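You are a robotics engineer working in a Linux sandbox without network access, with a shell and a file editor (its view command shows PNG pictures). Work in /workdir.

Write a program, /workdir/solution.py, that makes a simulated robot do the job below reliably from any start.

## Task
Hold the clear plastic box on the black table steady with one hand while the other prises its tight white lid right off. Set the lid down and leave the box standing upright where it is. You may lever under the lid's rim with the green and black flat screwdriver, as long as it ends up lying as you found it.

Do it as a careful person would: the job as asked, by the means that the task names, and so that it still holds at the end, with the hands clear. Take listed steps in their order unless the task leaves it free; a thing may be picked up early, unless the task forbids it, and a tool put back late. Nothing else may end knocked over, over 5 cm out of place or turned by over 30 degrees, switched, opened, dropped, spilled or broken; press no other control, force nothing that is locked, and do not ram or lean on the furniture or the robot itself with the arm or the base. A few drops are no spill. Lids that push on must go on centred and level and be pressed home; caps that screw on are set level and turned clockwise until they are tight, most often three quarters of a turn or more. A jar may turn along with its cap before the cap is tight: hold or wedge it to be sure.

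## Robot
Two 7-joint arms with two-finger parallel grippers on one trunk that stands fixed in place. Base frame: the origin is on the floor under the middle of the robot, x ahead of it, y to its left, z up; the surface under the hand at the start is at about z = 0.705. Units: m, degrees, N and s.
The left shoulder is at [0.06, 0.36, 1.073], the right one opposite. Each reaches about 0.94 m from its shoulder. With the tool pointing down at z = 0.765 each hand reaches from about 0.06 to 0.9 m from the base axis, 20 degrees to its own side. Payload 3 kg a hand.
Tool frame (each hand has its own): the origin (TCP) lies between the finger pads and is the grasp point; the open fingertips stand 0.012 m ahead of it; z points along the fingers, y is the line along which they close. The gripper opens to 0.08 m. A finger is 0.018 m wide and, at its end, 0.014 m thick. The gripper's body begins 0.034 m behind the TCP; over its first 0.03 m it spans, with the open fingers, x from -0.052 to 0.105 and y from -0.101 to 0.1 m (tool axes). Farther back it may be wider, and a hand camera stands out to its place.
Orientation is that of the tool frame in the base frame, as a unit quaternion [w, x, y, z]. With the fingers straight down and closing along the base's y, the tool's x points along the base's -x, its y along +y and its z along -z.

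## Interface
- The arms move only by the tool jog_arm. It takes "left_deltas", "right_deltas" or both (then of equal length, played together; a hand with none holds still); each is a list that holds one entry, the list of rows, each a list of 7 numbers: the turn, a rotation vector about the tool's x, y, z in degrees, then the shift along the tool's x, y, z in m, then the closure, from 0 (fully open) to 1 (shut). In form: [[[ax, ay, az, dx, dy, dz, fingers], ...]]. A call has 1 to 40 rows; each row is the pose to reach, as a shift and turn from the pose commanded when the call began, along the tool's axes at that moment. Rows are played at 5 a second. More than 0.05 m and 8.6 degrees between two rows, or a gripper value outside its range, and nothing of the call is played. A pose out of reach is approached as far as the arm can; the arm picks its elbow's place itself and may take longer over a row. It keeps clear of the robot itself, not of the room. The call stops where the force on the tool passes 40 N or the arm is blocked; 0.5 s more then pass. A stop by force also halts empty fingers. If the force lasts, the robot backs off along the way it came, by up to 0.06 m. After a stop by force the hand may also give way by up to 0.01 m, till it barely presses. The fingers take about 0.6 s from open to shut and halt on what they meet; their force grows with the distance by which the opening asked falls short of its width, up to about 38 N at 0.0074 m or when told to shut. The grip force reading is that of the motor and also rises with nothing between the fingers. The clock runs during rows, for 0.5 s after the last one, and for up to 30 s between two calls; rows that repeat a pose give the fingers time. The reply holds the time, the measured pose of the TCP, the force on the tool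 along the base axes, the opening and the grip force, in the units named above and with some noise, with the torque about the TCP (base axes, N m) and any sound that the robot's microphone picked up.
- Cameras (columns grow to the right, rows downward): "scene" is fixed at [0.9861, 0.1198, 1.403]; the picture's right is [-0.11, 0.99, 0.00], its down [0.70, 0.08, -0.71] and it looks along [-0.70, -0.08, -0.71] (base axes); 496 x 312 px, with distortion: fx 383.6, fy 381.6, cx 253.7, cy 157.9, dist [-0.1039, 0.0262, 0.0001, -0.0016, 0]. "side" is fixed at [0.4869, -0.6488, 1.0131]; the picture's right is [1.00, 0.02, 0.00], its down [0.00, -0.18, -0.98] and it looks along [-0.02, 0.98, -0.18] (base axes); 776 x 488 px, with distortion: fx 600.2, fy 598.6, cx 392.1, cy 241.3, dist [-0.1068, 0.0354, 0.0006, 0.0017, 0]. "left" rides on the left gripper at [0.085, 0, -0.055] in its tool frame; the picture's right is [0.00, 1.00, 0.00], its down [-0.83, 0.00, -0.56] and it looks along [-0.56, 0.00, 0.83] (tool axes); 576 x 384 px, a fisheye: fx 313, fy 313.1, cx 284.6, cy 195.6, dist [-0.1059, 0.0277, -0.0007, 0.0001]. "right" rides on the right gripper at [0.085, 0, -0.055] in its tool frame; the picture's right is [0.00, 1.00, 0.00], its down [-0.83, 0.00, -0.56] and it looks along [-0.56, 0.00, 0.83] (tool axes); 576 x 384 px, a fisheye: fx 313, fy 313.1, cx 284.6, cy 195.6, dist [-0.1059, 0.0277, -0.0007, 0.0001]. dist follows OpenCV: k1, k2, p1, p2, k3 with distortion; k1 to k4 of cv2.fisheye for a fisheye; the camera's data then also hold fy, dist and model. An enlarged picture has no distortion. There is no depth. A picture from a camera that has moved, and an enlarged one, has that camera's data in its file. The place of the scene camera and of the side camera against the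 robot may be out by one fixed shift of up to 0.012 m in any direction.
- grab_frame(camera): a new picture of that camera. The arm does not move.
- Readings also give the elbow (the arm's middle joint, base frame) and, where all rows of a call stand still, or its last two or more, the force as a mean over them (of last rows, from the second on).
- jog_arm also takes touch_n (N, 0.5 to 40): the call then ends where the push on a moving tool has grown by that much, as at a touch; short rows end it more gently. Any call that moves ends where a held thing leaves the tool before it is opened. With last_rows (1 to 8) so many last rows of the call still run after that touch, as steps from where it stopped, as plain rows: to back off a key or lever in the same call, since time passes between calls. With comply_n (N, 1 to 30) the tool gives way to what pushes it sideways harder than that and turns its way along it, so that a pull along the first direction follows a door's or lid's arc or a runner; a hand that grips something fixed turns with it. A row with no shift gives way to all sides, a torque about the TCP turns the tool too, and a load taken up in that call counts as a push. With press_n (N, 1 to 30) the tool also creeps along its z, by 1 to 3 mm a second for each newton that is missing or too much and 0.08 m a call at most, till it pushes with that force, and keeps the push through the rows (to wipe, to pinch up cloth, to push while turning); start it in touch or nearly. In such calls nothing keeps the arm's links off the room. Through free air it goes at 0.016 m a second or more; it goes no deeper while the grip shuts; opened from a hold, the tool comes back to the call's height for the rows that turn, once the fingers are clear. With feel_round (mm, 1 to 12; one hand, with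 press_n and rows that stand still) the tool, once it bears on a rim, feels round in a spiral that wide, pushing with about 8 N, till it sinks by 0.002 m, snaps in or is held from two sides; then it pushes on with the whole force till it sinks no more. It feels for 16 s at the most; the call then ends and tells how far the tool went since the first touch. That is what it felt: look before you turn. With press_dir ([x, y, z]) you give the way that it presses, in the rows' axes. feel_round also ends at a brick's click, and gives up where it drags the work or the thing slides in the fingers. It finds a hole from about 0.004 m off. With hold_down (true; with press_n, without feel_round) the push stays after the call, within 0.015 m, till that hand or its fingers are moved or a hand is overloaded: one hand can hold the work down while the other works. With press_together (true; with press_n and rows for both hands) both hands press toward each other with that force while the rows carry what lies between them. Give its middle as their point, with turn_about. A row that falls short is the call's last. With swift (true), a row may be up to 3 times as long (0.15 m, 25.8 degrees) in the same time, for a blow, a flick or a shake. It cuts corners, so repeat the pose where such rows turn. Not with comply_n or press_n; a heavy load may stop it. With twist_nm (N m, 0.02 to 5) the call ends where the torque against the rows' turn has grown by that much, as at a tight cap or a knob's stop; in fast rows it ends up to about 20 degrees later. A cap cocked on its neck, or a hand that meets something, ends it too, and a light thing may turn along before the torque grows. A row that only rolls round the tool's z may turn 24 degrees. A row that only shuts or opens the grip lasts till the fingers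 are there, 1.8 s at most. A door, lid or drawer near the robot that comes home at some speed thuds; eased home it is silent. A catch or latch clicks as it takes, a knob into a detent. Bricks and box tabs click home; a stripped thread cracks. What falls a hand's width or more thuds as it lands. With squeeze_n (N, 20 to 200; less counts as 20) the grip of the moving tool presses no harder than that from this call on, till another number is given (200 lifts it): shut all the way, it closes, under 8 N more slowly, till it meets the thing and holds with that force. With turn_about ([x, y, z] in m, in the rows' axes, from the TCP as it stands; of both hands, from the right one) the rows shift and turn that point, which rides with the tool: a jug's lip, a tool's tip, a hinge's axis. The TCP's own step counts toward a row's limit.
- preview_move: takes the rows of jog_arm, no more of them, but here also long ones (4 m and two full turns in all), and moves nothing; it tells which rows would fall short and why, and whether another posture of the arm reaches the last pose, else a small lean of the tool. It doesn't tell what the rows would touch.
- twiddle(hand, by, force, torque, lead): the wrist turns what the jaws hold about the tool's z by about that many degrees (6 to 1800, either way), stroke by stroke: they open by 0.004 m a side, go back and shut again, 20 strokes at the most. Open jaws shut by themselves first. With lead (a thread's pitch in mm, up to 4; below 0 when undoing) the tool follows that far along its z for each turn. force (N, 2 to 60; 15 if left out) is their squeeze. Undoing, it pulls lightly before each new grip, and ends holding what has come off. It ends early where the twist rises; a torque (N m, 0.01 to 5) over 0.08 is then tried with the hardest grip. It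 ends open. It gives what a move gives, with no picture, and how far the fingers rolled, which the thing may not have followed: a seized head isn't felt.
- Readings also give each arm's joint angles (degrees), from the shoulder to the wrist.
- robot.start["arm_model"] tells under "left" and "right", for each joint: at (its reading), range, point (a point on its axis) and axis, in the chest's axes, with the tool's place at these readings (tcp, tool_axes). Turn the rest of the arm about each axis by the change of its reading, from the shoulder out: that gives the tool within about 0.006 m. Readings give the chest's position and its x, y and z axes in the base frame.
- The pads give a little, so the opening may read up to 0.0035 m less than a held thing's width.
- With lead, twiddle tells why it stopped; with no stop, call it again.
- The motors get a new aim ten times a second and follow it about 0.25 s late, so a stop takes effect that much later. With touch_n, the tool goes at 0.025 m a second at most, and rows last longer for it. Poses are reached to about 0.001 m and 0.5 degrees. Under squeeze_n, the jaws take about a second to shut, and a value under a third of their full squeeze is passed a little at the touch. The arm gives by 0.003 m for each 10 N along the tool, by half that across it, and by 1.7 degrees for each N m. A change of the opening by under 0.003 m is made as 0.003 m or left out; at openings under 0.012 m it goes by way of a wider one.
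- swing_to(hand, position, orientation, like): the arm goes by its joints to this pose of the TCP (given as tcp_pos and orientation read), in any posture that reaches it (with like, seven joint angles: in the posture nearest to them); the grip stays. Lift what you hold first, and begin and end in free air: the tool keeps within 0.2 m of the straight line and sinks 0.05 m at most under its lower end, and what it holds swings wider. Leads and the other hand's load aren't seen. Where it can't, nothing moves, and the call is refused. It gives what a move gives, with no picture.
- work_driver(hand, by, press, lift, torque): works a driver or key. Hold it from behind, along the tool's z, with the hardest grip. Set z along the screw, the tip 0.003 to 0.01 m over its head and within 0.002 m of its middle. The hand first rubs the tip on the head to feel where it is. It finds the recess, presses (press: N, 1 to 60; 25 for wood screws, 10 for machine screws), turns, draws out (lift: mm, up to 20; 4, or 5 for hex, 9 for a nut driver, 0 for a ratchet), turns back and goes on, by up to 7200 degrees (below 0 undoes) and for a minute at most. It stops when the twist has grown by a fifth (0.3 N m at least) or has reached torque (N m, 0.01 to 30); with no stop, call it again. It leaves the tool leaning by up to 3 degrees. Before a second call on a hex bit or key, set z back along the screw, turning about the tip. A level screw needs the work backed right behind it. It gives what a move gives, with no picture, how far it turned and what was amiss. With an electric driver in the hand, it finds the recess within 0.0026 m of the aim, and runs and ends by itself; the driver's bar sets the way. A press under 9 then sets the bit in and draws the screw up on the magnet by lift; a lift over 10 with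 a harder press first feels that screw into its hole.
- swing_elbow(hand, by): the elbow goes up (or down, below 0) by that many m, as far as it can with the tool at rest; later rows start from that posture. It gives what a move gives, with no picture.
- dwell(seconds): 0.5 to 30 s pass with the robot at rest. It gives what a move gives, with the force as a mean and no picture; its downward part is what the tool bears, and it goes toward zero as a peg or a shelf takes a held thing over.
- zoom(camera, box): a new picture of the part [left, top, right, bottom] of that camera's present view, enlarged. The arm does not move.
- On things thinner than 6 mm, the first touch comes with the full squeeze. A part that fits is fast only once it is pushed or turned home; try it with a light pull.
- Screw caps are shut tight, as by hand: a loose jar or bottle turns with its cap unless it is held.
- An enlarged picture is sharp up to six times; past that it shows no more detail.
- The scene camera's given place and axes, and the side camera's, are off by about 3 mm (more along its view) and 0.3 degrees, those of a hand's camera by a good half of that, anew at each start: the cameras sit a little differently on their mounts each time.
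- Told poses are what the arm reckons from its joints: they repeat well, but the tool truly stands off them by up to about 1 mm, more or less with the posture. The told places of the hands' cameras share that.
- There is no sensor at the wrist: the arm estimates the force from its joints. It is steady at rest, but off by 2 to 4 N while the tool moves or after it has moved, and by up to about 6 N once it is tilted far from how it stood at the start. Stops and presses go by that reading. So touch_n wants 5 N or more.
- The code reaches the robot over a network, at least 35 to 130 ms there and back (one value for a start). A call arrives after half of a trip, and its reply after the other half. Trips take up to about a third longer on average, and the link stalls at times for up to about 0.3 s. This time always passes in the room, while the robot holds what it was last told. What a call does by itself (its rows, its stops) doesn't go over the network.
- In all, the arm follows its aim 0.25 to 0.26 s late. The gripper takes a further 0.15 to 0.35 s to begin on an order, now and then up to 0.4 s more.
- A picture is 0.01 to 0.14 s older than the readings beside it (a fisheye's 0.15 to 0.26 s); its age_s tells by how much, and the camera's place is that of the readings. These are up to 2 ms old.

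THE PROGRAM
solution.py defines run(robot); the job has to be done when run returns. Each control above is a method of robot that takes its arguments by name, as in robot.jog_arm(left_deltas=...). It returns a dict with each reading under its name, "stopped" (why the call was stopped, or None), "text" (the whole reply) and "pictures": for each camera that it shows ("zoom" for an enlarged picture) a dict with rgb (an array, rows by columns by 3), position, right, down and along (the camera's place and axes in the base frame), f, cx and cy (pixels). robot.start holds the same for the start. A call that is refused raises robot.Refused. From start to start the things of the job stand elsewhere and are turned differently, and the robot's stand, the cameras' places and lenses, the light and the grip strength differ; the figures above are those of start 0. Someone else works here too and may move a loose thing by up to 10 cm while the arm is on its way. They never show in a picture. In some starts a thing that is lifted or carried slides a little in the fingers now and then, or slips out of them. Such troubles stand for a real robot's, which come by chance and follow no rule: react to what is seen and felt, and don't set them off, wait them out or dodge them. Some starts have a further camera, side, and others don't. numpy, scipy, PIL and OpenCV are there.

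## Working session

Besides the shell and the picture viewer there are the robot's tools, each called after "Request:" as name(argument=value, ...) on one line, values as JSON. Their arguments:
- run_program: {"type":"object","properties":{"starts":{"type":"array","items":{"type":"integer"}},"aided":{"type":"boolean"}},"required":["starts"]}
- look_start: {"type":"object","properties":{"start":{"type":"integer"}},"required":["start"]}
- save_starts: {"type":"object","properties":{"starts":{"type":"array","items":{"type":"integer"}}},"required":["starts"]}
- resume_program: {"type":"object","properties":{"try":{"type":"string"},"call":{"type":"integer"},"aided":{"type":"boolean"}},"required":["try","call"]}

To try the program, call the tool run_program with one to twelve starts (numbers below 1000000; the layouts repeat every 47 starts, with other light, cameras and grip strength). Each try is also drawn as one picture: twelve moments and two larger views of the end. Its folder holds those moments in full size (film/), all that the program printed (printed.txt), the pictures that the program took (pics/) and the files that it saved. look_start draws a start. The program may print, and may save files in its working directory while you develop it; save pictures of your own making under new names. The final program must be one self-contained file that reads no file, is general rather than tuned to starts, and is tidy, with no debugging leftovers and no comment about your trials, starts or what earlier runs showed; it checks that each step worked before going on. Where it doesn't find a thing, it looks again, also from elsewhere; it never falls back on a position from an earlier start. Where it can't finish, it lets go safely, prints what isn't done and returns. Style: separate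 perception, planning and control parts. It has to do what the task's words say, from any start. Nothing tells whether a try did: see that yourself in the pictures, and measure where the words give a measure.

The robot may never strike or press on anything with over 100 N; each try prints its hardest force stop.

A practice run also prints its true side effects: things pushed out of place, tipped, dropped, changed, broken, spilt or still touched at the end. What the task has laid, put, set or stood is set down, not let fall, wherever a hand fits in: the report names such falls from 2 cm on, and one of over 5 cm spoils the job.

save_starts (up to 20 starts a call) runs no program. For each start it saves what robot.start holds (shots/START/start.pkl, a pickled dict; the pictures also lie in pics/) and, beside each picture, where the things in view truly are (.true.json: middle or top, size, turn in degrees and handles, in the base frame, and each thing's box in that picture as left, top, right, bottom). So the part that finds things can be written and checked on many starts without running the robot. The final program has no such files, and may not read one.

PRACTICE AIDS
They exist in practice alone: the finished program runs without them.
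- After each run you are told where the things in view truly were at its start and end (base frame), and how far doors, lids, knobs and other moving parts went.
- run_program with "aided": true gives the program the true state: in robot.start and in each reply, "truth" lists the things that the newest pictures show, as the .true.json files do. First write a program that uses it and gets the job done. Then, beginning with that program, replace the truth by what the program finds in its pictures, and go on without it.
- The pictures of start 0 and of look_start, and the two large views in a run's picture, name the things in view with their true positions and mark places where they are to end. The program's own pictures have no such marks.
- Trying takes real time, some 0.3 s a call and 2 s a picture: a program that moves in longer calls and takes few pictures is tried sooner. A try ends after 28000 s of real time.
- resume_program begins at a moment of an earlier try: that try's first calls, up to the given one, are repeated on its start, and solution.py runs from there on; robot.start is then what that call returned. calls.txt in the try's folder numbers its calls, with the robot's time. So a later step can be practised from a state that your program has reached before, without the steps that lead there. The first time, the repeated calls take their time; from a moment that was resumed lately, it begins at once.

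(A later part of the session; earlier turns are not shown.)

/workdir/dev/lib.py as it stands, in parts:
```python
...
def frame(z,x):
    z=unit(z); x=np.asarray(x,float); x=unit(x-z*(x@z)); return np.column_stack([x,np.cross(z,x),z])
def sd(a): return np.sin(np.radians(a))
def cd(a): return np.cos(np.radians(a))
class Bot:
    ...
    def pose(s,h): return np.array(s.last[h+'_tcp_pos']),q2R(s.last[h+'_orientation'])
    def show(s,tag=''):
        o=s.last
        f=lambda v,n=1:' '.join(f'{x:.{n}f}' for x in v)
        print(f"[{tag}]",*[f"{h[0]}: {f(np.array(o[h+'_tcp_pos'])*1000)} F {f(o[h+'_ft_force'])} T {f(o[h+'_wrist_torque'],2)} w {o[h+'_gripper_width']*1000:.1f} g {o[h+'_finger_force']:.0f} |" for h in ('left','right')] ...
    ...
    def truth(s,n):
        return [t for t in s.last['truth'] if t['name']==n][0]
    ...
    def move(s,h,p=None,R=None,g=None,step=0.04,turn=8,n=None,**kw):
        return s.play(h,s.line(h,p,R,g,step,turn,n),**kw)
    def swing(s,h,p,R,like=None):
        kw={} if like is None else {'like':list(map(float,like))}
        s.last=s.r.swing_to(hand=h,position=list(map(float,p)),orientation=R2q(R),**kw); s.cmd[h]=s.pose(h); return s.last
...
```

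```bash
cd /workdir; ls; ls dev; cat dev/lib.py; cat dev/e7.py
```

```text
dev
m.png
m2.png
m_scene.png
meas.py
pics
runs
shots
solution.py
start0
tab.py
e1.py
e2.py
e3.py
e4.py
e5.py
e6.py
e7.py
head.py
kin.py
lib.py
mont.py
perc.py
t1.py
t2.py
tp.py
import numpy as np, cv2
from PIL import Image
from scipy.spatial.transform import Rotation as Rot
np.set_printoptions(precision=4,suppress=True,linewidth=160)
def unit(v):
    v=np.asarray(v,float); return v/np.linalg.norm(v)
def q2R(q): return Rot.from_quat([q[1],q[2],q[3],q[0]]).as_matrix()
def R2q(R):
    x,y,z,w=Rot.from_matrix(R).as_quat(); return [float(w),float(x),float(y),float(z)]
def frame(z,x):
    z=unit(z); x=np.asarray(x,float); x=unit(x-z*(x@z)); return np.column_stack([x,np.cross(z,x),z])
def sd(a): return np.sin(np.radians(a))
def cd(a): return np.cos(np.radians(a))
class Bot:
    def __init__(s,robot):
        s.r=robot; s.last=robot.start; s.n=0
        s.grip={h:float(np.clip(1-robot.start[h+'_gripper_width']/0.08,0,1)) for h in ('left','right')}
        s.cmd={h:s.pose(h) for h in ('left','right')}
    def pose(s,h): return np.array(s.last[h+'_tcp_pos']),q2R(s.last[h+'_orientation'])
    def show(s,tag=''):
        o=s.last
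        f=lambda v,n=1:' '.join(f'{x:.{n}f}' for x in v)
        print(f"[{tag}]",*[f"{h[0]}: {f(np.array(o[h+'_tcp_pos'])*1000)} F {f(o[h+'_ft_force'])} T {f(o[h+'_wrist_torque'],2)} w {o[h+'_gripper_width']*1000:.1f} g {o[h+'_finger_force']:.0f} |" for h in ('left','right')],o['stopped'] or '',s.trs())
    def trs(s):
        return ' '.join(f"{t['name'][:4]} {[round(x*1000) for x in t['centre']]} y{t['yaw']:.0f} t{t['tilt']}" for t in s.last.get('truth',[]) if t['name'] in('lid','lidded parts box'))
    def tr(s): pass
    def truth(s,n):
        return [t for t in s.last['truth'] if t['name']==n][0]
    def rows(s,h,poses):
        p0,R0=s.cmd[h]
        return [[*map(float,np.degrees(Rot.from_matrix(R0.T@R).as_rotvec())),*map(float,R0.T@(p-p0)),float(g)] for p,R,g in poses]
    def line(s,h,p=None,R=None,g=None,step=0.04,turn=8,n=None):
        p0,R0=s.cmd[h]; p=p0 if p is None else np.asarray(p,float); R=R0 if R is None else R
        g=s.grip[h] if g is None else g
        rv=Rot.from_matrix(R0.T@R).as_rotvec()
        n=n or int(max(1,np.ceil(np.linalg.norm(p-p0)/step),np.ceil(np.degrees(np.linalg.norm(rv))/turn)))
        return [(p0+(p-p0)*k/n,R0@Rot.from_rotvec(rv*k/n).as_matrix(),g) for k in range(1,n+1)]
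    def play(s,h,poses,**kw):
        for i in range(0,len(poses),40):
            ch=poses[i:i+40]
            s.last=s.r.jog_arm(**{h+'_deltas':[s.rows(h,ch)]},**kw)
            s.grip[h]=ch[-1][2]
            if s.last['stopped'] or 'press_n' in kw:
                s.cmd={k:s.pose(k) for k in s.cmd}; break
            s.cmd[h]=ch[-1][:2]
        return s.last
    def move(s,h,p=None,R=None,g=None,step=0.04,turn=8,n=None,**kw):
        return s.play(h,s.line(h,p,R,g,step,turn,n),**kw)
    def swing(s,h,p,R,like=None):
        kw={} if like is None else {'like':list(map(float,like))}
        s.last=s.r.swing_to(hand=h,position=list(map(float,p)),orientation=R2q(R),**kw); s.cmd[h]=s.pose(h); return s.last
    def snap(s,cam,P,w,name):
        p=s.r.start['pictures'].get(cam) or s.r.grab_frame(camera=cam)['pictures'][cam]
        d=np.array(P)-p['position']; x,y,z=d@p['right'],d@p['down'],d@p['along']
        u,v=p['cx']+p['f']*x/z,p['cy']+p['f']*y/z; r=p['f']*w/z
        H,W=p['rgb'].shape[:2]
        o=s.r.zoom(camera=cam,box=[int(max(0,u-r)),int(max(0,v-r*.63)),int(min(W,u+r)),int(min(H,v+r*.63))])
        Image.fromarray(o['pictures']['zoom']['rgb']).save(name+'.png')
        if 'truth' in o:
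            s.last=dict(s.last,truth=o['truth']); s.tr()
    def grab(s,cam,name):
        o=s.r.grab_frame(camera=cam); Image.fromarray(o['pictures'][cam]['rgb']).save(name+'.png')
        if 'truth' in o:
            s.last=dict(s.last,truth=o['truth']); s.tr()
        return o['pictures'][cam]
def run(robot):
    B=Bot(robot)
    c=np.array(B.truth('lid')['centre']); bx,by=c[:2]
    pitch=28
    R=frame([cd(pitch),0,-sd(pitch)],[0,0,1])
    o=B.swing('left',[bx-0.14,by,0.86],R,like=[70,42,-25,135,-130,44,5])
    o=B.move('left',[bx-0.115,by,0.734],R)
    B.move('left',[bx-0.0635,by,0.734],R,step=0.005)
    B.move('left',g=1); B.show('grip')
    by=B.pose('left')[0][1]
    RV=frame([0,0,-1],[1,0,0]); xp=bx+0.01
    o=B.swing('right',[xp,by-0.043,0.87],RV,like=[0,45,35,110,-50,30,-110]); print(o['right_joint angles'])
    B.move('right',[xp,by-0.043,0.788],RV,g=0.65)
    B.move('right',[xp,by-0.043,0.775],RV,step=0.001,touch_n=5); B.show('floor')
    zf=B.pose('right')[0][2]
    B.move('right',[xp,by-0.043,0.80],RV)
    p=30; x=bx-0.040
    R=frame([0,cd(p),-sd(p)],[1,0,0])
    def tcp(tip,s=1): return np.array(tip)-R@np.array([0,s*0.04,0.012])
    B.move('right',tcp([bx,by-0.08,0.79]),R,g=0)
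    B.move('right',tcp([x,by-0.06,0.750]),R)
    B.move('right',tcp([x,by-0.043,0.750]),R,step=0.005); B.show('under')
    for i,z in enumerate(np.arange(0.754,0.775,0.002)):
        B.move('right',tcp([x,by-0.043,z]),R); B.show(B.last.get('heard'))
        if B.last.get('heard'): break
    B.move('right',tcp([x,by-0.043,0.750]),R,step=0.004)
    B.move('right',tcp([x,by-0.07,0.750]),R)
    B.move('right',tcp([bx,by-0.08,0.79]),R)
    B.move('right',[xp,by-0.043,0.80],RV,g=0.65)
    B.grab('right','a0'); B.show('above')
    for dz in (0.004,0.003,0.002,0.0012):
        B.move('right',[xp,by-0.043,zf+dz],RV); B.show(dz)
    B.grab('right','a1')
    B.move('right',g=1); B.grab('right','a2'); B.show('pinch')
    for dz in (0.005,0.009,0.013,0.018):
        B.move('right',[xp,by-0.043,zf+dz],RV); B.grab('right',f'b{dz}'); B.show(dz)
    B.move('right',[xp+0.01,by-0.17,zf+0.018],RV,step=0.02); B.grab('right','c0'); B.show('over')
    B.move('right',[xp+0.01,by-0.17,zf-0.045],RV,step=0.02); B.grab('right','c1'); B.show('low')
    B.move('right',[xp+0.01,by-0.17,zf-0.051],RV,step=0.003); B.grab('right','c2'); B.show('down')
    B.move('right',g=0.65,n=4)
    B.move('right',[xp+0.01,by-0.17,0.9],RV)
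    B.move('left',g=0,n=4)
    B.move('left',[bx-0.115,by,0.734],step=0.01); B.move('left',[bx-0.14,by,0.86])
    B.snap('scene',[bx,by-0.06,0.76],0.2,'d0'); B.snap('side',[bx,by,0.74],0.12,'d1'); B.show('end')
```

```bash
cd /workdir; cat dev/head.py; cat dev/perc.py; cat dev/tp.py; cat dev/mont.py; cat dev/kin.py
```

```text
from dataclasses import dataclass

import cv2
import numpy as np
from scipy import ndimage
from scipy.optimize import least_squares
from scipy.spatial.transform import Rotation

LID_HALF = (0.085, 0.049)
LID_CORNER = 0.027
LID_PROFILE = ((0.0, 0.016), (0.0, 0.003), (0.004, 0.0))
SEARCH_X, SEARCH_Y = (0.25, 1.0), (-0.5, 0.55)
STATE_SCALE = (0.001, 0.001, 0.001, 0.01, 0.01, 0.01)
LEVEL = [0, 1, 3]

@dataclass
class Pose:
    at: np.ndarray
    axes: np.ndarray
    def world(self, points): return self.at + np.asarray(points, float) @ self.axes.T
    def local(self, points): return (np.asarray(points, float) - self.at) @ self.axes

def axes_from(z, x):
    z = np.asarray(z, float) / np.linalg.norm(z)
    y = np.cross(z, x); y /= np.linalg.norm(y)
    return np.column_stack([np.cross(y, z), y, z])

# ---------------------------------------------------------------- perception

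def project(picture, points):
    """Pixels of base-frame points, and whether each lies inside the picture."""
    axes = np.array([picture["right"], picture["down"], picture["along"]], float)
    local = (np.asarray(points, float) - picture["position"]) @ axes.T
    depth = np.maximum(local[..., 2], 1e-6)
    x, y = local[..., 0] / depth, local[..., 1] / depth
    radius = np.maximum(np.hypot(x, y), 1e-9)
    k = picture.get("dist")
    if picture.get("model") == "fisheye":
        t = np.arctan(radius)
        scale = t * (1 + k[0] * t**2 + k[1] * t**4 + k[2] * t**6 + k[3] * t**8) / radius
        x, y, seen = x * scale, y * scale, t < 1.1
    elif k is not None:
        r2 = np.minimum(radius, 2.0) ** 2
        scale = 1 + k[0] * r2 + k[1] * r2**2 + k[4] * r2**3
        x, y = (x * scale + 2 * k[2] * x * y + k[3] * (r2 + 2 * x * x),
                y * scale + 2 * k[3] * x * y + k[2] * (r2 + 2 * y * y))
        seen = radius < 1.3
    else:
        seen = radius < 3.0
    u = picture["cx"] + picture["f"] * x
    v = picture["cy"] + picture.get("fy", picture["f"]) * y
    rows, columns = picture["rgb"].shape[:2]
    seen &= (local[..., 2] > 0.005) & (u > 2) & (u < columns - 3) & (v > 2) & (v < rows - 3)
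    return np.stack([u, v], -1), seen


def sample(image, pixels):
    """Bilinear values of a one-channel image at an array of pixels."""
    return ndimage.map_coordinates(image, [pixels[..., 1], pixels[..., 0]], order=1, mode="nearest")


def brightness(picture):
    return cv2.GaussianBlur(picture["rgb"].astype(np.float32).mean(2), (0, 0), 0.7)


def rounded_distance(x, y, half, radius):
    """Signed distance from a rounded rectangle about the origin."""
    dx, dy = np.abs(x) - half[0] + radius, np.abs(y) - half[1] + radius
    outside = np.hypot(np.maximum(dx, 0), np.maximum(dy, 0))
    return outside + np.minimum(np.maximum(dx, dy), 0) - radius


def lid_shell():
    """Points on the lid's outer surface, about the middle of its top."""
    rings = []
    for inset, depth in LID_PROFILE:
        for quarter, (sx, sy) in enumerate([(1, 1), (-1, 1), (-1, -1), (1, -1)]):
            angle = np.pi / 2 * (quarter + np.linspace(0, 1, 7))
            rings.append(np.column_stack([
                sx * (LID_HALF[0] - LID_CORNER) + (LID_CORNER - inset) * np.cos(angle),
                sy * (LID_HALF[1] - LID_CORNER) + (LID_CORNER - inset) * np.sin(angle),
                np.full(angle.size, -depth)]))
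    return np.vstack(rings)


def lid_pose(state):
    """The pose for a state (x, y, z of the top's middle, yaw, pitch, roll)."""
    return Pose(state[:3], Rotation.from_euler("ZYX", state[3:]).as_matrix())


def silhouette(picture, pose, count=140):
    """Evenly spaced lid-frame points along the lid's outline as this camera sees it."""
    shell = lid_shell()
    eye = pose.local(picture["position"])
    view = axes_from(-eye, [1.0, 0.3, 0.01])
    rays = (shell - eye) @ view
    flat = rays[:, :2] / np.maximum(rays[:, 2:], 1e-3)
    loop = shell[cv2.convexHull(flat.astype(np.float32), returnPoints=False)[:, 0]]
    loop = np.vstack([loop, loop[:1]])
    run = np.r_[0, np.cumsum(np.linalg.norm(np.diff(loop, axis=0), axis=1))]
    at = np.linspace(0, run[-1], count, endpoint=False)
    return np.column_stack([np.interp(at, run, loop[:, i]) for i in range(3)])


def find_edges(picture, gray, pose, reach):
    """Bright-to-dark edges within `reach` metres of the expected outline.

    Returns the matched lid points, their edge pixels, outward normals, metres per pixel,
    and the number of outline points that lie in the picture.
    """
    points = silhouette(picture, pose)
    world = pose.world(points)
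    pixels, seen = project(picture, world)
    tangent = np.roll(pixels, -1, 0) - np.roll(pixels, 1, 0)
    normal = tangent[:, ::-1] * [1, -1] / np.maximum(np.linalg.norm(tangent, axis=1), 1e-9)[:, None]
    if np.sum(normal * (pixels - project(picture, pose.at)[0]), axis=1)[seen].sum() < 0:
        normal = -normal
    metres = np.linalg.norm(world - picture["position"], axis=1) / picture["f"]
    span = np.maximum(reach / metres, 3.0)
    offset = span[:, None] * np.linspace(-1, 1, 61)
    line = pixels[:, None] + offset[..., None] * normal[:, None]
    inner = sample(gray, line - 1.5 * normal[:, None])
    outer = sample(gray, line + 1.5 * normal[:, None])
    drop = inner - outer
    best = np.argmax(drop, axis=1)
    rows = np.arange(len(points))
    peak = drop[rows, best]
    weight = np.maximum(drop - 0.6 * peak[:, None], 0) * (np.abs(offset - offset[rows, best][:, None]) < 4)
    shift = (weight * offset).sum(1) / np.maximum(weight.sum(1), 1e-9)
    good = seen & (peak > 12) & (peak > 0.2 * inner[rows, best]) & (best > 0) & (best < 60)
    edge = pixels + shift[:, None] * normal
    return points[good], edge[good], normal[good], metres[good], int(seen.sum())


def fit_lid(pictures, state, free, reach=0.012):
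    """Fit the `free` entries of a lid state to its outline in the pictures.

    Returns the state and the share of the whole outline that edges confirm in the best view.
    """
    state = np.array(state, float)
    grays = [brightness(picture) for picture in pictures]

    def misses(trial, matches):
        pose = lid_pose(trial)
        return [np.sum((project(picture, pose.world(points))[0] - edge) * normal, axis=1) * metres
                for picture, (points, edge, normal, metres, _) in zip(pictures, matches)]

    def with_values(values):
        trial = state.copy()
        trial[free] = values
        return trial

    for width in reach * np.array([1.0, 1.0, 0.6, 0.4, 0.25, 0.25]):
        matches = [find_edges(p, gray, lid_pose(state), width) for p, gray in zip(pictures, grays)]
        if sum(len(match[0]) for match in matches) < 25:
            return state, 0.0
        fit = least_squares(
            lambda values: np.r_[np.concatenate(misses(with_values(values), matches)) * 1000,
                                 values - state[free]],
            state[free], loss="cauchy", f_scale=max(width * 200, 0.6), x_scale=np.array(STATE_SCALE)[free],
            max_nfev=15)
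        state = with_values(fit.x)
    shares = [np.sum(np.abs(miss) < np.maximum(0.0015, 1.2 * match[3])) / 140
              for miss, match in zip(misses(state, matches), matches)]
    return state, max(shares)


def table_map(picture, height, step=0.004):
    """The picture's brightness laid out on a level plane over the work area."""
    x, y = np.meshgrid(np.arange(*SEARCH_X, step), np.arange(*SEARCH_Y, step), indexing="ij")
    pixels, seen = project(picture, np.dstack([x, y, np.full(x.shape, height)]))
    return x, y, (sample(brightness(picture), pixels) * seen).astype(np.float32), seen.astype(np.float32)


def lid_candidates(picture, height, count=3, step=0.004):
    """States at which an even bright patch of the lid's shape has a dark surround."""
    x, y, level, seen = table_map(picture, height, step)
    kx, ky = np.meshgrid(*[np.arange(-32, 33) * step] * 2, indexing="ij")
    yaws = np.radians(np.arange(-90, 90, 10))
    scores = []
    for yaw in yaws:
        along, across = kx * np.cos(yaw) + ky * np.sin(yaw), ky * np.cos(yaw) - kx * np.sin(yaw)
        distance = rounded_distance(along, across, LID_HALF, LID_CORNER)
        inside, ring = (distance < -0.004).astype(np.float32), ((distance > 0.006) & (distance < 0.03)).astype(np.float32)

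        def mean(image, kernel):
            return cv2.filter2D(image, -1, kernel / kernel.sum(), borderType=cv2.BORDER_CONSTANT)

        inside_seen, ring_seen = np.maximum(mean(seen, inside), 1e-3), np.maximum(mean(seen, ring), 1e-3)
        bright = mean(level, inside) / inside_seen
        spread = np.sqrt(np.maximum(mean(level**2, inside) / inside_seen - bright**2, 0))
        contrast = (bright - spread - mean(level, ring) / ring_seen) / (bright + 30)
        scores.append(contrast * inside_seen * (ring_seen > 0.4))
    score, turn = np.max(scores, axis=0), np.argmax(scores, axis=0)
    found = []
    while len(found) < count and score.max() > 0.15:
        at = np.unravel_index(np.argmax(score), score.shape)
        found.append(np.array([x[at], y[at], height, yaws[turn[at]], 0.0, 0.0]))
        score[np.hypot(x - x[at], y - y[at]) < 0.06] = 0
    return found


def detect_lid(picture, height):
    """The best level lid at this height in one picture, with its confirmed share."""
    fits = [fit_lid([picture], state, LEVEL) for state in lid_candidates(picture, height)]
    return max(fits, key=lambda fit: fit[1], default=(None, 0.0))
import pickle,json,glob,time
exec(open('/workdir/dev/head.py').read()+open('/workdir/dev/perc.py').read())
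t0=time.time()
for i in range(36):
    s=pickle.load(open(f'shots/{i}/start.pkl','rb'))
    T={}
    for f in glob.glob(f'shots/{i}/pics/*.true.json'):
        for t in json.load(open(f))['things']: T[t['name']]=t
    c=np.array(T['lid']['centre'])
    out=[]
    for cam,p in s['pictures'].items():
        st,q=detect_lid(p,0.773)
        out.append(f'{cam[:2]} '+('none              ' if st is None else f'{(st[0]-c[0])*1000:4.0f} {(st[1]-c[1])*1000:4.0f} {np.degrees(st[3]):3.0f} q{q:.2f}'))
    print(f'{i:2d}',' | '.join(out))
print(time.time()-t0)
import sys
from PIL import Image,ImageDraw
def mont(files,out,cols=2,w=776):
    ims=[Image.open(f).convert('RGB') for f in files]
    ims=[i.resize((w,int(i.height*w/i.width))) for i in ims]
    h=max(i.height for i in ims); rows=-(-len(ims)//cols)
    W=Image.new('RGB',(cols*w,rows*h))
    for k,(i,f) in enumerate(zip(ims,files)):
        ImageDraw.Draw(i).text((4,4),'/'.join(f.split('/')[-2:]),fill=(255,255,0))
        W.paste(i,((k%cols)*w,(k//cols)*h))
    W.save(out)
if __name__=='__main__':
    mont(sys.argv[3:],'/workdir/m.png',int(sys.argv[1]),int(sys.argv[2]))
import numpy as np,pickle
from scipy.spatial.transform import Rotation as Rot
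from scipy.optimize import least_squares
S=pickle.load(open('/workdir/shots/0/start.pkl','rb'))
AM=S['arm_model']; CH=np.array(S['chest position'])
def fk(h,q,pts=False):
    m=AM[h]; R=np.eye(3); t=np.zeros(3); P=[]
    for a,p,q0,qi in zip(m['axis'],m['point'],m['at'],q):
        a=np.array(a);p=np.array(p)
        P.append(R@p+t+CH)
        Ri=Rot.from_rotvec(a/np.linalg.norm(a)*np.radians(qi-q0)).as_matrix()
        t=R@(p-Ri@p)+t; R=R@Ri
    out=R@np.array(m['tcp'])+t+CH, R@np.array(m['tool_axes']).T
    return (*out,np.array(P)) if pts else out
def ik(h,p,R,q0,w=0.0005):
    rg=np.array(AM[h]['range'])
    mid=rg.mean(1); half=(rg[:,1]-rg[:,0])/2
    def f(q):
        pp,RR=fk(h,q)
        return np.r_[(pp-p)*10,Rot.from_matrix(RR@R.T).as_rotvec()*2,0.02*((q-mid)/half)**3]
    r=least_squares(f,np.clip(q0,rg[:,0]+1,rg[:,1]-1),bounds=(rg[:,0],rg[:,1]))
    return r.x,np.linalg.norm(r.fun[:6]),np.min(half-abs(r.x-mid))
```

```bash
cd /workdir; ls runs; ls runs/010* ; ls runs/010*/* | head -60; python3 -c "
import pickle
s=pickle.load(open('shots/0/start.pkl','rb'))
print(s.keys())
for k,p in s['pictures'].items(): print(k,{a:b for a,b in p.items() if a!='rgb'})
print(s['text'][:1500])
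"
```

```text
003_start0
003_start5
004_start0
005_start0
006_start0
007_start0
008_start0
009_start0
010_start0
a0.png
a1.png
a2.png
b0.005.png
b0.009.png
b0.013.png
b0.018.png
c0.png
c1.png
c2.png
calls.txt
d0.png
d1.png
film
film.png
pics
printed.txt
solution.py
runs/010_start0/a0.png
runs/010_start0/a1.png
runs/010_start0/a2.png
runs/010_start0/b0.005.png
runs/010_start0/b0.009.png
runs/010_start0/b0.013.png
runs/010_start0/b0.018.png
runs/010_start0/c0.png
runs/010_start0/c1.png
runs/010_start0/c2.png
runs/010_start0/calls.txt
runs/010_start0/d0.png
runs/010_start0/d1.png
runs/010_start0/film.png
runs/010_start0/printed.txt
runs/010_start0/solution.py

runs/010_start0/film:
00_0s.png
01_8s.png
02_13s.png
03_13s.png
04_20s.png
05_25s.png
06_32s.png
07_37s.png
08_44s.png
09_44s.png
10_49s.png
11_54s.png

runs/010_start0/pics:
000_left.json
000_left.png
000_right.json
000_right.png
000_scene.json
000_scene.png
000_side.json
000_side.png
026_right.json
026_right.png
031_right.json
031_right.png
033_right.json
033_right.png
036_right.json
036_right.png
038_right.json
038_right.png
040_right.json
040_right.png
042_right.json
042_right.png
044_right.json
044_right.png
047_right.json
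047_right.png
049_right.json
049_right.png
dict_keys(['stopped', 'text', 'time_s', 'left_tcp_pos', 'left_orientation', 'left_ft_force', 'left_wrist_torque', 'left_gripper_width', 'left_finger_force', 'left_joint angles', 'left_elbow', 'right_tcp_pos', 'right_orientation', 'right_ft_force', 'right_wrist_torque', 'right_gripper_width', 'right_finger_force', 'right_joint angles', 'right_elbow', 'chest position', 'chest axes', 'pictures', 'arm_model'])
scene {'position': array([0.9861, 0.1198, 1.403 ]), 'right': array([-0.1106,  0.9939,  0.    ]), 'down': array([ 0.7011,  0.078 , -0.7088]), 'along': array([-0.7044, -0.0784, -0.7054]), 'f': 383.6, 'cx': 253.7, 'cy': 157.9, 'fy': 381.6, 'dist': array([-1.039e-01,  2.620e-02,  1.000e-04, -1.600e-03,  0.000e+00]), 'model': 'radial', 'age_s': 0.091}
right {'position': array([ 0.5287, -0.1529,  1.0595]), 'right': array([-3.3e-03,  1.0e+00, -3.0e-04]), 'down': array([0.8263, 0.0029, 0.5632]), 'along': array([ 0.5632,  0.0017, -0.8263]), 'f': 313.0, 'cx': 284.6, 'cy': 195.6, 'fy': 313.1, 'dist': array([-1.059e-01,  2.770e-02, -7.000e-04,  1.000e-04]), 'model': 'fisheye', 'age_s': 0.185}
left {'position': array([0.524 , 0.2955, 1.0621]), 'right': array([-3.3e-03,  1.0e+00, -1.0e-04]), 'down': array([0.8265, 0.0028, 0.5629]), 'along': array([ 0.5629,  0.0017, -0.8265]), 'f': 313.0, 'cx': 284.6, 'cy': 195.6, 'fy': 313.1, 'dist': array([-1.059e-01,  2.770e-02, -7.000e-04,  1.000e-04]), 'model': 'fisheye', 'age_s': 0.221}
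side {'position': array([ 0.4869, -0.6488,  1.0131]), 'right': array([0.9999, 0.016 , 0.    ]), 'down': array([ 0.0029, -0.1788, -0.9839]), 'along': array([-0.0157,  0.9838, -0.1788]), 'f': 600.2, 'cx': 392.1, 'cy': 241.3, 'fy': 598.6, 'dist': array([-0.1068,  0.0354,  0.0006,  0.0017,  0.    ]), 'model': 'radial', 'age_s': 0.11}
time_s: 0.0
left_tcp_pos: [0.609, 0.2961, 1.0075]
left_orientation: [0.0, 0.0, 1.0, 0.0]
left_ft_force: [0.0, 0.0, 0.0]
left_wrist_torque: [0.0, 0.0, 0.0]
left_gripper_width: 0.0799
left_finger_force: 0.1
left_joint angles: [4.6, 4.9, 2.1, 122.3, -0.2, 52.8, 6.9]
left_elbow: [0.1681, 0.3482, 1.3809]
right_tcp_pos: [0.6147, -0.153, 1.004]
right_orientation: [0.0, 0.0, 1.0, 0.0]
right_ft_force: [0.0, 0.0, 0.0]
right_wrist_torque: [0.0, 0.0, 0.0]
right_gripper_width: 0.0799
right_finger_force: 0.1
right_joint angles: [16.8, 11.4, 3.8, 114.1, -0.9, 54.5, 21.0]
right_elbow: [0.1952, -0.3132, 1.367]
chest position: [0.0001, -0.0001, 1.0732]
chest axes: [[1.0, 0.0004, 0.0], [-0.0004, 1.0, 0.0], [0.0, 0.0, 1.0]]
```

View /workdir/start0/pics/000_scene.png

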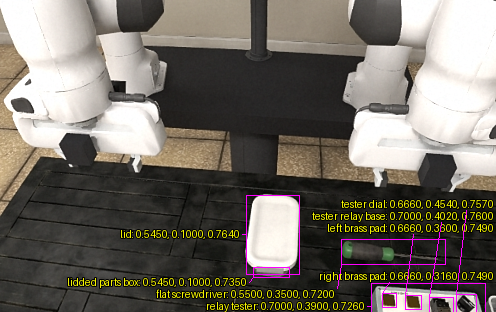

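View /workdir/start0/pics/000_side.png

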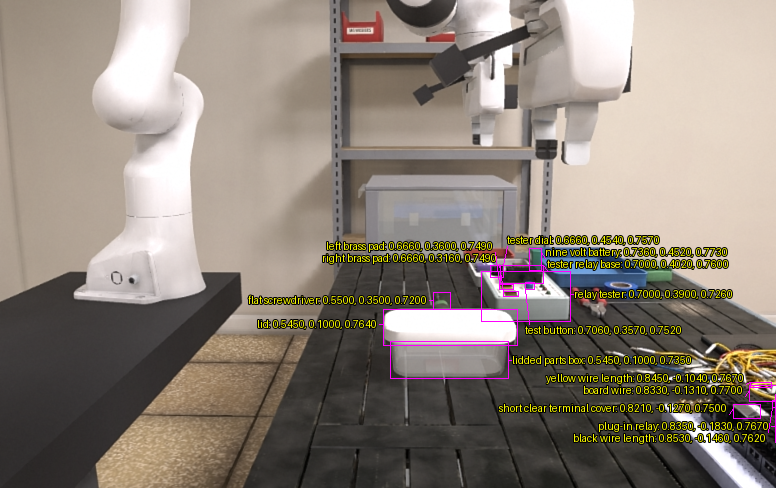

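View /workdir/runs/010_start0/film.png

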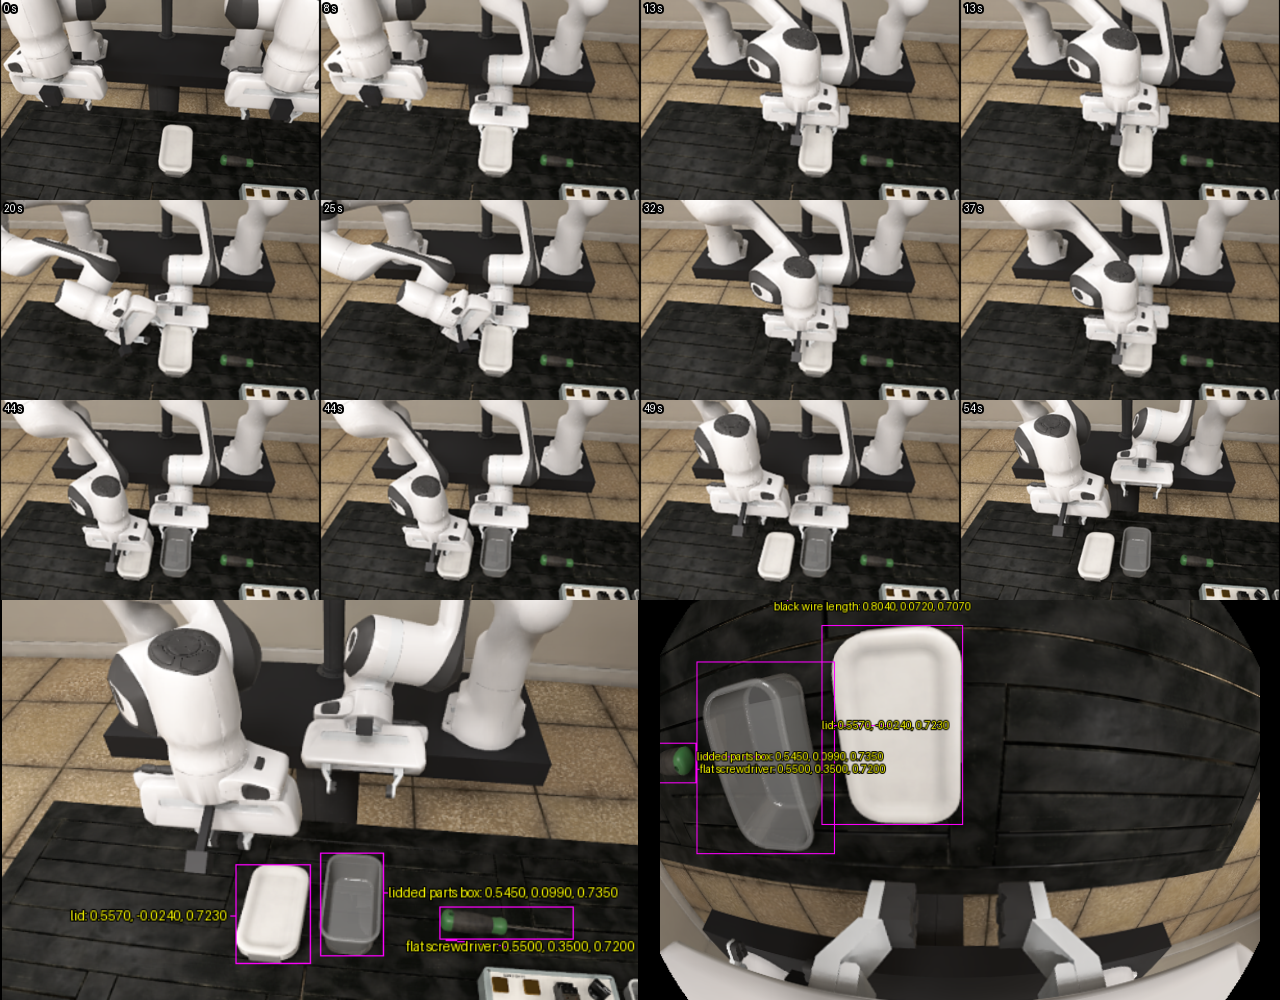

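```bash
cd /workdir; cat runs/010_start0/printed.txt | cut -c1-260; python3 dev/mont.py 3 576 runs/010_start0/{a0,a1,a2,b0.018,c0,c2}.png; cat shots/0/pics/000_scene.true.json | head -c 1500
```

```text
[grip] l: 480.9 99.3 734.1 F -0.7 0.9 -2.1 T 0.21 0.02 -0.14 w 76.8 g 38 | r: 614.6 -153.3 1004.1 F 1.2 1.7 0.5 T -0.24 0.16 0.04 w 79.9 g 0 |  lidd [545, 100, 735] y-180 t0 lid [545, 100, 764] y-180 t0
[3.4, 40.2, 41.2, 103.4, -33.9, 49.6, -119.2]
[floor] l: 480.9 99.4 734.1 F -0.4 1.7 -2.8 T 0.16 0.04 0.00 w 76.8 g 38 | r: 555.9 56.3 781.6 F 2.5 0.1 2.0 T 0.02 0.34 0.20 w 28.2 g 0 | stopped in row 10 (right hand): the force on the tool changed by as much as was asked; the commanded pose now lies on the
[under] l: 480.9 99.4 734.1 F 0.4 1.0 -2.5 T 0.10 0.06 -0.09 w 76.8 g 38 | r: 505.3 66.1 790.7 F -0.7 2.9 -0.5 T 0.22 -0.02 0.01 w 79.9 g 0 |  lidd [545, 100, 735] y-180 t0 lid [545, 100, 764] y-180 t0
[None] l: 480.9 99.4 734.4 F -0.1 1.4 -1.2 T -0.01 0.02 -0.11 w 76.8 g 38 | r: 504.9 65.8 793.9 F -1.2 1.6 -3.3 T 0.36 -0.03 -0.14 w 79.9 g 0 |  lidd [545, 100, 736] y-180 t0 lid [545, 100, 765] y-180 t0
[None] l: 481.1 99.4 735.4 F -0.8 2.5 1.1 T -0.13 -0.09 -0.24 w 76.8 g 38 | r: 505.0 66.1 795.3 F -1.9 2.5 -5.3 T 0.26 -0.08 -0.21 w 79.9 g 0 |  lidd [545, 100, 737] y-180 t0 lid [545, 100, 766] y-180 t1
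[None] l: 481.1 99.2 736.1 F -0.5 3.0 4.8 T -0.25 -0.07 -0.28 w 76.8 g 38 | r: 504.8 66.2 796.7 F -0.6 1.3 -8.3 T 0.35 -0.08 -0.08 w 79.9 g 0 |  lidd [545, 100, 738] y-180 t1 lid [545, 100, 767] y-180 t1
[None] l: 481.2 99.3 736.5 F -0.3 3.2 5.7 T -0.31 -0.09 -0.29 w 76.5 g 38 | r: 505.1 66.7 798.5 F -0.4 1.8 -9.0 T 0.26 -0.07 -0.05 w 79.9 g 1 |  lidd [545, 100, 739] y-180 t2 lid [545, 101, 768] y-180 t2
[pop] l: 480.9 99.5 734.7 F -0.3 2.5 2.6 T -0.15 0.14 -0.29 w 76.5 g 38 | r: 504.9 65.8 802.0 F -0.3 0.3 -5.3 T 0.43 -0.01 -0.09 w 79.9 g 1 |  lidd [545, 100, 737] y-180 t2 lid [545, 101, 769] y-180 t4
[above] l: 481.1 99.2 734.2 F 0.0 1.5 -3.2 T 0.11 0.06 -0.21 w 76.5 g 37 | r: 555.1 55.2 799.7 F 1.5 -1.3 -0.5 T 0.15 0.14 0.17 w 27.9 g 0 |  lidd [545, 100, 736] y-180 t1 lid [545, 101, 766] y-180 t1
[0.004] l: 481.3 99.4 734.2 F 0.0 1.0 -3.2 T 0.16 0.02 -0.16 w 76.5 g 37 | r: 554.6 56.1 785.5 F 1.0 1.1 0.0 T -0.02 0.14 0.28 w 27.9 g 0 |  lidd [545, 100, 736] y-180 t1 lid [545, 101, 766] y-180 t1
[0.003] l: 481.2 99.5 734.1 F 0.0 1.0 -3.1 T 0.16 0.00 -0.16 w 76.5 g 37 | r: 554.2 56.1 784.2 F 1.7 0.0 0.0 T 0.07 0.26 0.27 w 27.9 g 0 |  lidd [545, 100, 736] y-180 t1 lid [545, 101, 766] y-180 t1
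[0.002] l: 481.2 99.5 734.1 F 0.1 1.0 -3.7 T 0.18 -0.02 -0.11 w 76.5 g 38 | r: 554.4 56.2 783.7 F 2.6 -0.1 0.2 T 0.11 0.33 0.27 w 27.9 g 0 |  lidd [545, 100, 736] y-180 t1 lid [545, 101, 766] y-180 t1
[0.0012] l: 481.2 99.5 734.0 F 0.2 1.0 -3.7 T 0.24 0.03 -0.13 w 76.5 g 38 | r: 554.7 56.1 783.4 F 2.5 -0.3 1.5 T 0.13 0.34 0.29 w 27.9 g 0 |  lidd [545, 100, 736] y-180 t1 lid [545, 101, 766] y-180 t1
[pinch] l: 481.1 99.3 733.9 F 0.4 0.6 -4.9 T 0.35 0.05 -0.27 w 76.5 g 37 | r: 554.6 56.5 783.3 F 2.0 1.0 2.1 T 0.12 0.25 0.32 w 10.9 g 38 |  lidd [545, 99, 736] y-180 t1 lid [545, 99, 766] y-180 t1
[0.005] l: 481.1 99.2 734.3 F -0.2 0.4 -2.6 T 0.15 0.08 -0.48 w 76.5 g 37 | r: 554.2 56.4 786.5 F 1.2 2.1 -0.9 T 0.07 0.11 0.20 w 10.9 g 38 |  lidd [545, 99, 737] y-180 t1 lid [545, 99, 769] y-180 t1
[0.009] l: 481.2 99.4 734.1 F 0.3 1.1 -2.6 T 0.14 0.14 -0.45 w 76.5 g 37 | r: 554.6 56.6 790.8 F 1.1 0.5 -0.1 T 0.17 0.23 0.21 w 10.9 g 38 |  lidd [545, 99, 736] y-180 t1 lid [545, 100, 774] y-180 t1
[0.013] l: 481.2 99.8 734.1 F -0.1 2.6 -3.3 T 0.11 0.04 -0.30 w 76.5 g 38 | r: 554.4 55.9 794.4 F 1.1 -0.1 0.0 T 0.01 0.24 0.14 w 10.9 g 38 |  lidd [545, 100, 736] y-180 t1 lid [545, 99, 777] y180 t1
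[0.018] l: 481.1 99.4 734.1 F 0.0 1.8 -3.3 T 0.07 0.09 -0.23 w 76.5 g 38 | r: 554.7 55.8 799.1 F 1.7 0.3 1.5 T -0.09 0.41 0.16 w 10.9 g 38 |  lidd [545, 100, 736] y-180 t1 lid [545, 99, 782] y180 t1
[over] l: 481.1 99.5 734.1 F -0.7 2.3 -2.7 T 0.10 -0.06 -0.33 w 76.5 g 37 | r: 564.4 -71.4 799.1 F 0.7 0.8 -0.8 T 0.01 0.28 0.14 w 10.9 g 38 |  lidd [545, 100, 736] y-180 t1 lid [555, -29, 782] y180 t0
[low] l: 481.3 99.5 734.1 F -0.1 0.6 -2.5 T 0.16 -0.03 -0.19 w 76.5 g 38 | r: 563.5 -71.0 740.2 F 2.2 0.2 0.0 T 0.11 0.09 0.10 w 10.9 g 38 | stopped in row 4 (right hand): the force on the tool passed its limit at 40 N (the readings are from after the stop); t
[down] l: 481.0 99.5 734.3 F -0.3 0.6 -2.7 T 0.16 -0.03 -0.20 w 76.5 g 38 | r: 565.8 -70.2 739.6 F -2.4 -2.5 19.2 T 0.22 0.26 0.23 w 10.9 g 38 |  lidd [545, 100, 736] y-180 t1 lid [557, -27, 724] y180 t2
[end] l: 404.2 100.0 859.9 F 1.1 1.7 -1.7 T 0.19 0.18 -0.26 w 79.9 g 0 | r: 565.1 -70.5 899.7 F 0.8 1.1 -1.4 T 0.01 0.25 -0.01 w 27.9 g 0 |  lidd [545, 99, 735] y-180 t0 lid [557, -24, 723] y180 t0
{"time_s": 0.0, "things": [{"name": "lidded parts box", "centre": [0.545, 0.1, 0.735], "size": [0.162, 0.09, 0.061], "yaw": -180.0, "tilt": 0, "foot_top_z": [0.705, 0.766], "box": [253, 267, 289, 277]}, {"name": "right brass pad", "centre": [0.666, 0.316, 0.749], "moves": "slides", "axis": [0.0, 1.0, 0.0], "now": 0.0, "shut_open": [0.0, 0.0], "box": [382, 293, 396, 307]}, {"name": "left brass pad", "centre": [0.666, 0.36, 0.749], "moves": "slides", "axis": [0.0, 1.0, 0.0], "now": 0.0, "shut_open": [0.0, 0.0], "box": [405, 295, 421, 309]}, {"name": "test button", "centre": [0.706, 0.357, 0.752], "handles": [[0.706, 0.357, 0.757]], "moves": "slides", "axis": [0.0, 0.0, -1.0], "now": -0.0, "shut_open": [0.0, 0.003]}, {"name": "tester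 relay base", "centre": [0.7, 0.402, 0.76], "moves": "slides", "axis": [0.0, 1.0, 0.0], "now": 0.0, "shut_open": [0.0, 0.0], "box": [429, 297, 453, 319]}, {"name": "flat screwdriver", "centre": [0.55, 0.35, 0.72], "size": [0.214, 0.034, 0.031], "yaw": 90.0, "tilt": 0, "foot_top_z": [0.705, 0.736], "handles": [[0.55, 0.29, 0.72]], "box": [341, 239, 445, 264]}, {"name": "tester dial", "centre": [0.666, 0.454, 0.757], "handles": [[0.666, 0.454, 0.76]], "moves": "turns", "axis": [0.0, 0.0, -1.0], "pivot": [0.666, 0.454, 0.747], "now": 0.0, "shut_open": [0.0, 80.0], "box": [456, 294, 476, 313]}, {"name": "nine volt battery", "centre": [0.736, 0.452, 0.773], "size": [0.026, 0.017, 0.048], "yaw": 90.0, "tilt": 0, "foot_top_z": [0.749, 0.797]}, {"name": "rel
```

```bash
cd /workdir; cat > dev/e8.py <<'EOF'
import pickle
def run(robot):
    B=Bot(robot); keep={}
    def pic(cam,name):
        o=robot.grab_frame(camera=cam); keep[name]=(o['pictures'][cam],{k:v for k,v in o.items() if k!='pictures'})
        B.last=dict(B.last,truth=o.get('truth',B.last.get('truth')))
        return o
    c=np.array(B.truth('lid')['centre']); bx,by=c[:2]
    R=frame([cd(28),0,-sd(28)],[0,0,1])
    o=B.swing('left',[bx-0.14,by,0.86],R,like=[70,42,-25,135,-130,44,5]); print(o['left_joint angles'])
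    pic('left','look')
    c2=np.array(B.truth('lid')['centre']); print('moved',c2-c); bx,by=c2[:2]
    B.move('left',[bx-0.125,by,0.78],R); pic('left','mid')
    B.move('left',[bx-0.115,by,0.734],R); pic('left','low')
    c3=np.array(B.truth('lid')['centre']); print('moved',c3-c2)
    B.move('left',[bx-0.0635,by,0.734],R,step=0.005)
    B.move('left',g=1); B.show('grip'); pic('left','grip')
    by=B.pose('left')[0][1]
    RV=frame([0,0,-1],[1,0,0]); xp=bx+0.01
    o=B.swing('right',[xp,by-0.043,0.87],RV,like=[0,45,35,110,-50,30,-110]); print(o['right_joint angles'])
    pic('right','rlook')
    B.move('right',[xp,by-0.043,0.788],RV,g=0.65)
    B.move('right',[xp,by-0.043,0.775],RV,step=0.001,touch_n=5)
    zf=B.pose('right')[0][2]; print('zf',zf)
    B.move('right',[xp,by-0.043,0.80],RV)
    p=30; x=bx-0.040
    R=frame([0,cd(p),-sd(p)],[1,0,0])
    def tcp(tip,s=1): return np.array(tip)-R@np.array([0,s*0.04,0.012])
    B.move('right',tcp([bx,by-0.08,0.79]),R,g=0)
    o=B.move('right',tcp([x,by-0.06,0.750]),R); print(o['right_joint angles'])
    o=B.move('right',tcp([x,by-0.043,0.750]),R,step=0.005); f0=o['right_ft_force'][2]
    s=''
    for i,z in enumerate(np.arange(0.754,0.785,0.002)):
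        o=B.move('right',tcp([x,by-0.043,z]),R); s+=f" {f0-o['right_ft_force'][2]:.0f}/t{B.truth('lidded parts box')['tilt']}"
        if B.last.get('heard') or o['stopped']: break
    print('lift',s,o.get('heard'),o['stopped'])
    B.move('right',tcp([x,by-0.043,0.750]),R,step=0.004)
    B.move('right',tcp([x,by-0.07,0.750]),R)
    pic('left','popped'); B.show('popped')
    B.move('left',g=0,n=2);B.move('left',g=1)
    pic('left','regrip'); B.show('regrip')
    B.move('right',tcp([bx,by-0.08,0.79]),R)
    B.move('left',g=0,n=2);B.move('left',[bx-0.115,by,0.734],step=0.01)
    pickle.dump(keep,open('keep.pkl','wb'))
EOF
cat dev/lib.py dev/e8.py > solution.py
python3 - <<'EOF'
import json,glob
for i in range(36):
    T={}
    for f in glob.glob(f'shots/{i}/pics/*.true.json'):
        for t in json.load(open(f))['things']: T[t['name']]=t
    print(i,T['lid']['centre'][:2],end='; ')
EOF
```

```text
0 [0.545, 0.1]; 1 [0.58, 0.022]; 2 [0.63, 0.041]; 3 [0.63, 0.064]; 4 [0.575, 0.15]; 5 [0.553, 0.15]; 6 [0.58, 0.071]; 7 [0.68, 0.0]; 8 [0.539, 0.15]; 9 [0.58, -0.041]; 10 [0.68, 0.06]; 11 [0.68, 0.067]; 12 [0.68, -0.017]; 13 [0.63, -0.012]; 14 [0.68, 0.004]; 15 [0.63, 0.056]; 16 [0.63, -0.011]; 17 [0.63, 0.067]; 18 [0.575, 0.05]; 19 [0.58, 0.033]; 20 [0.63, 0.068]; 21 [0.58, 0.059]; 22 [0.68, -0.086]; 23 [0.55, 0.1]; 24 [0.582, 0.05]; 25 [0.63, 0.054]; 26 [0.63, 0.055]; 27 [0.566, 0.1]; 28 [0.63, 0.116]; 29 [0.63, 0.052]; 30 [0.526, 0.1]; 31 [0.572, 0.1]; 32 [0.63, 0.042]; 33 [0.63, 0.094]; 34 [0.592, 0.15]; 35 [0.58, 0.035]; 
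```

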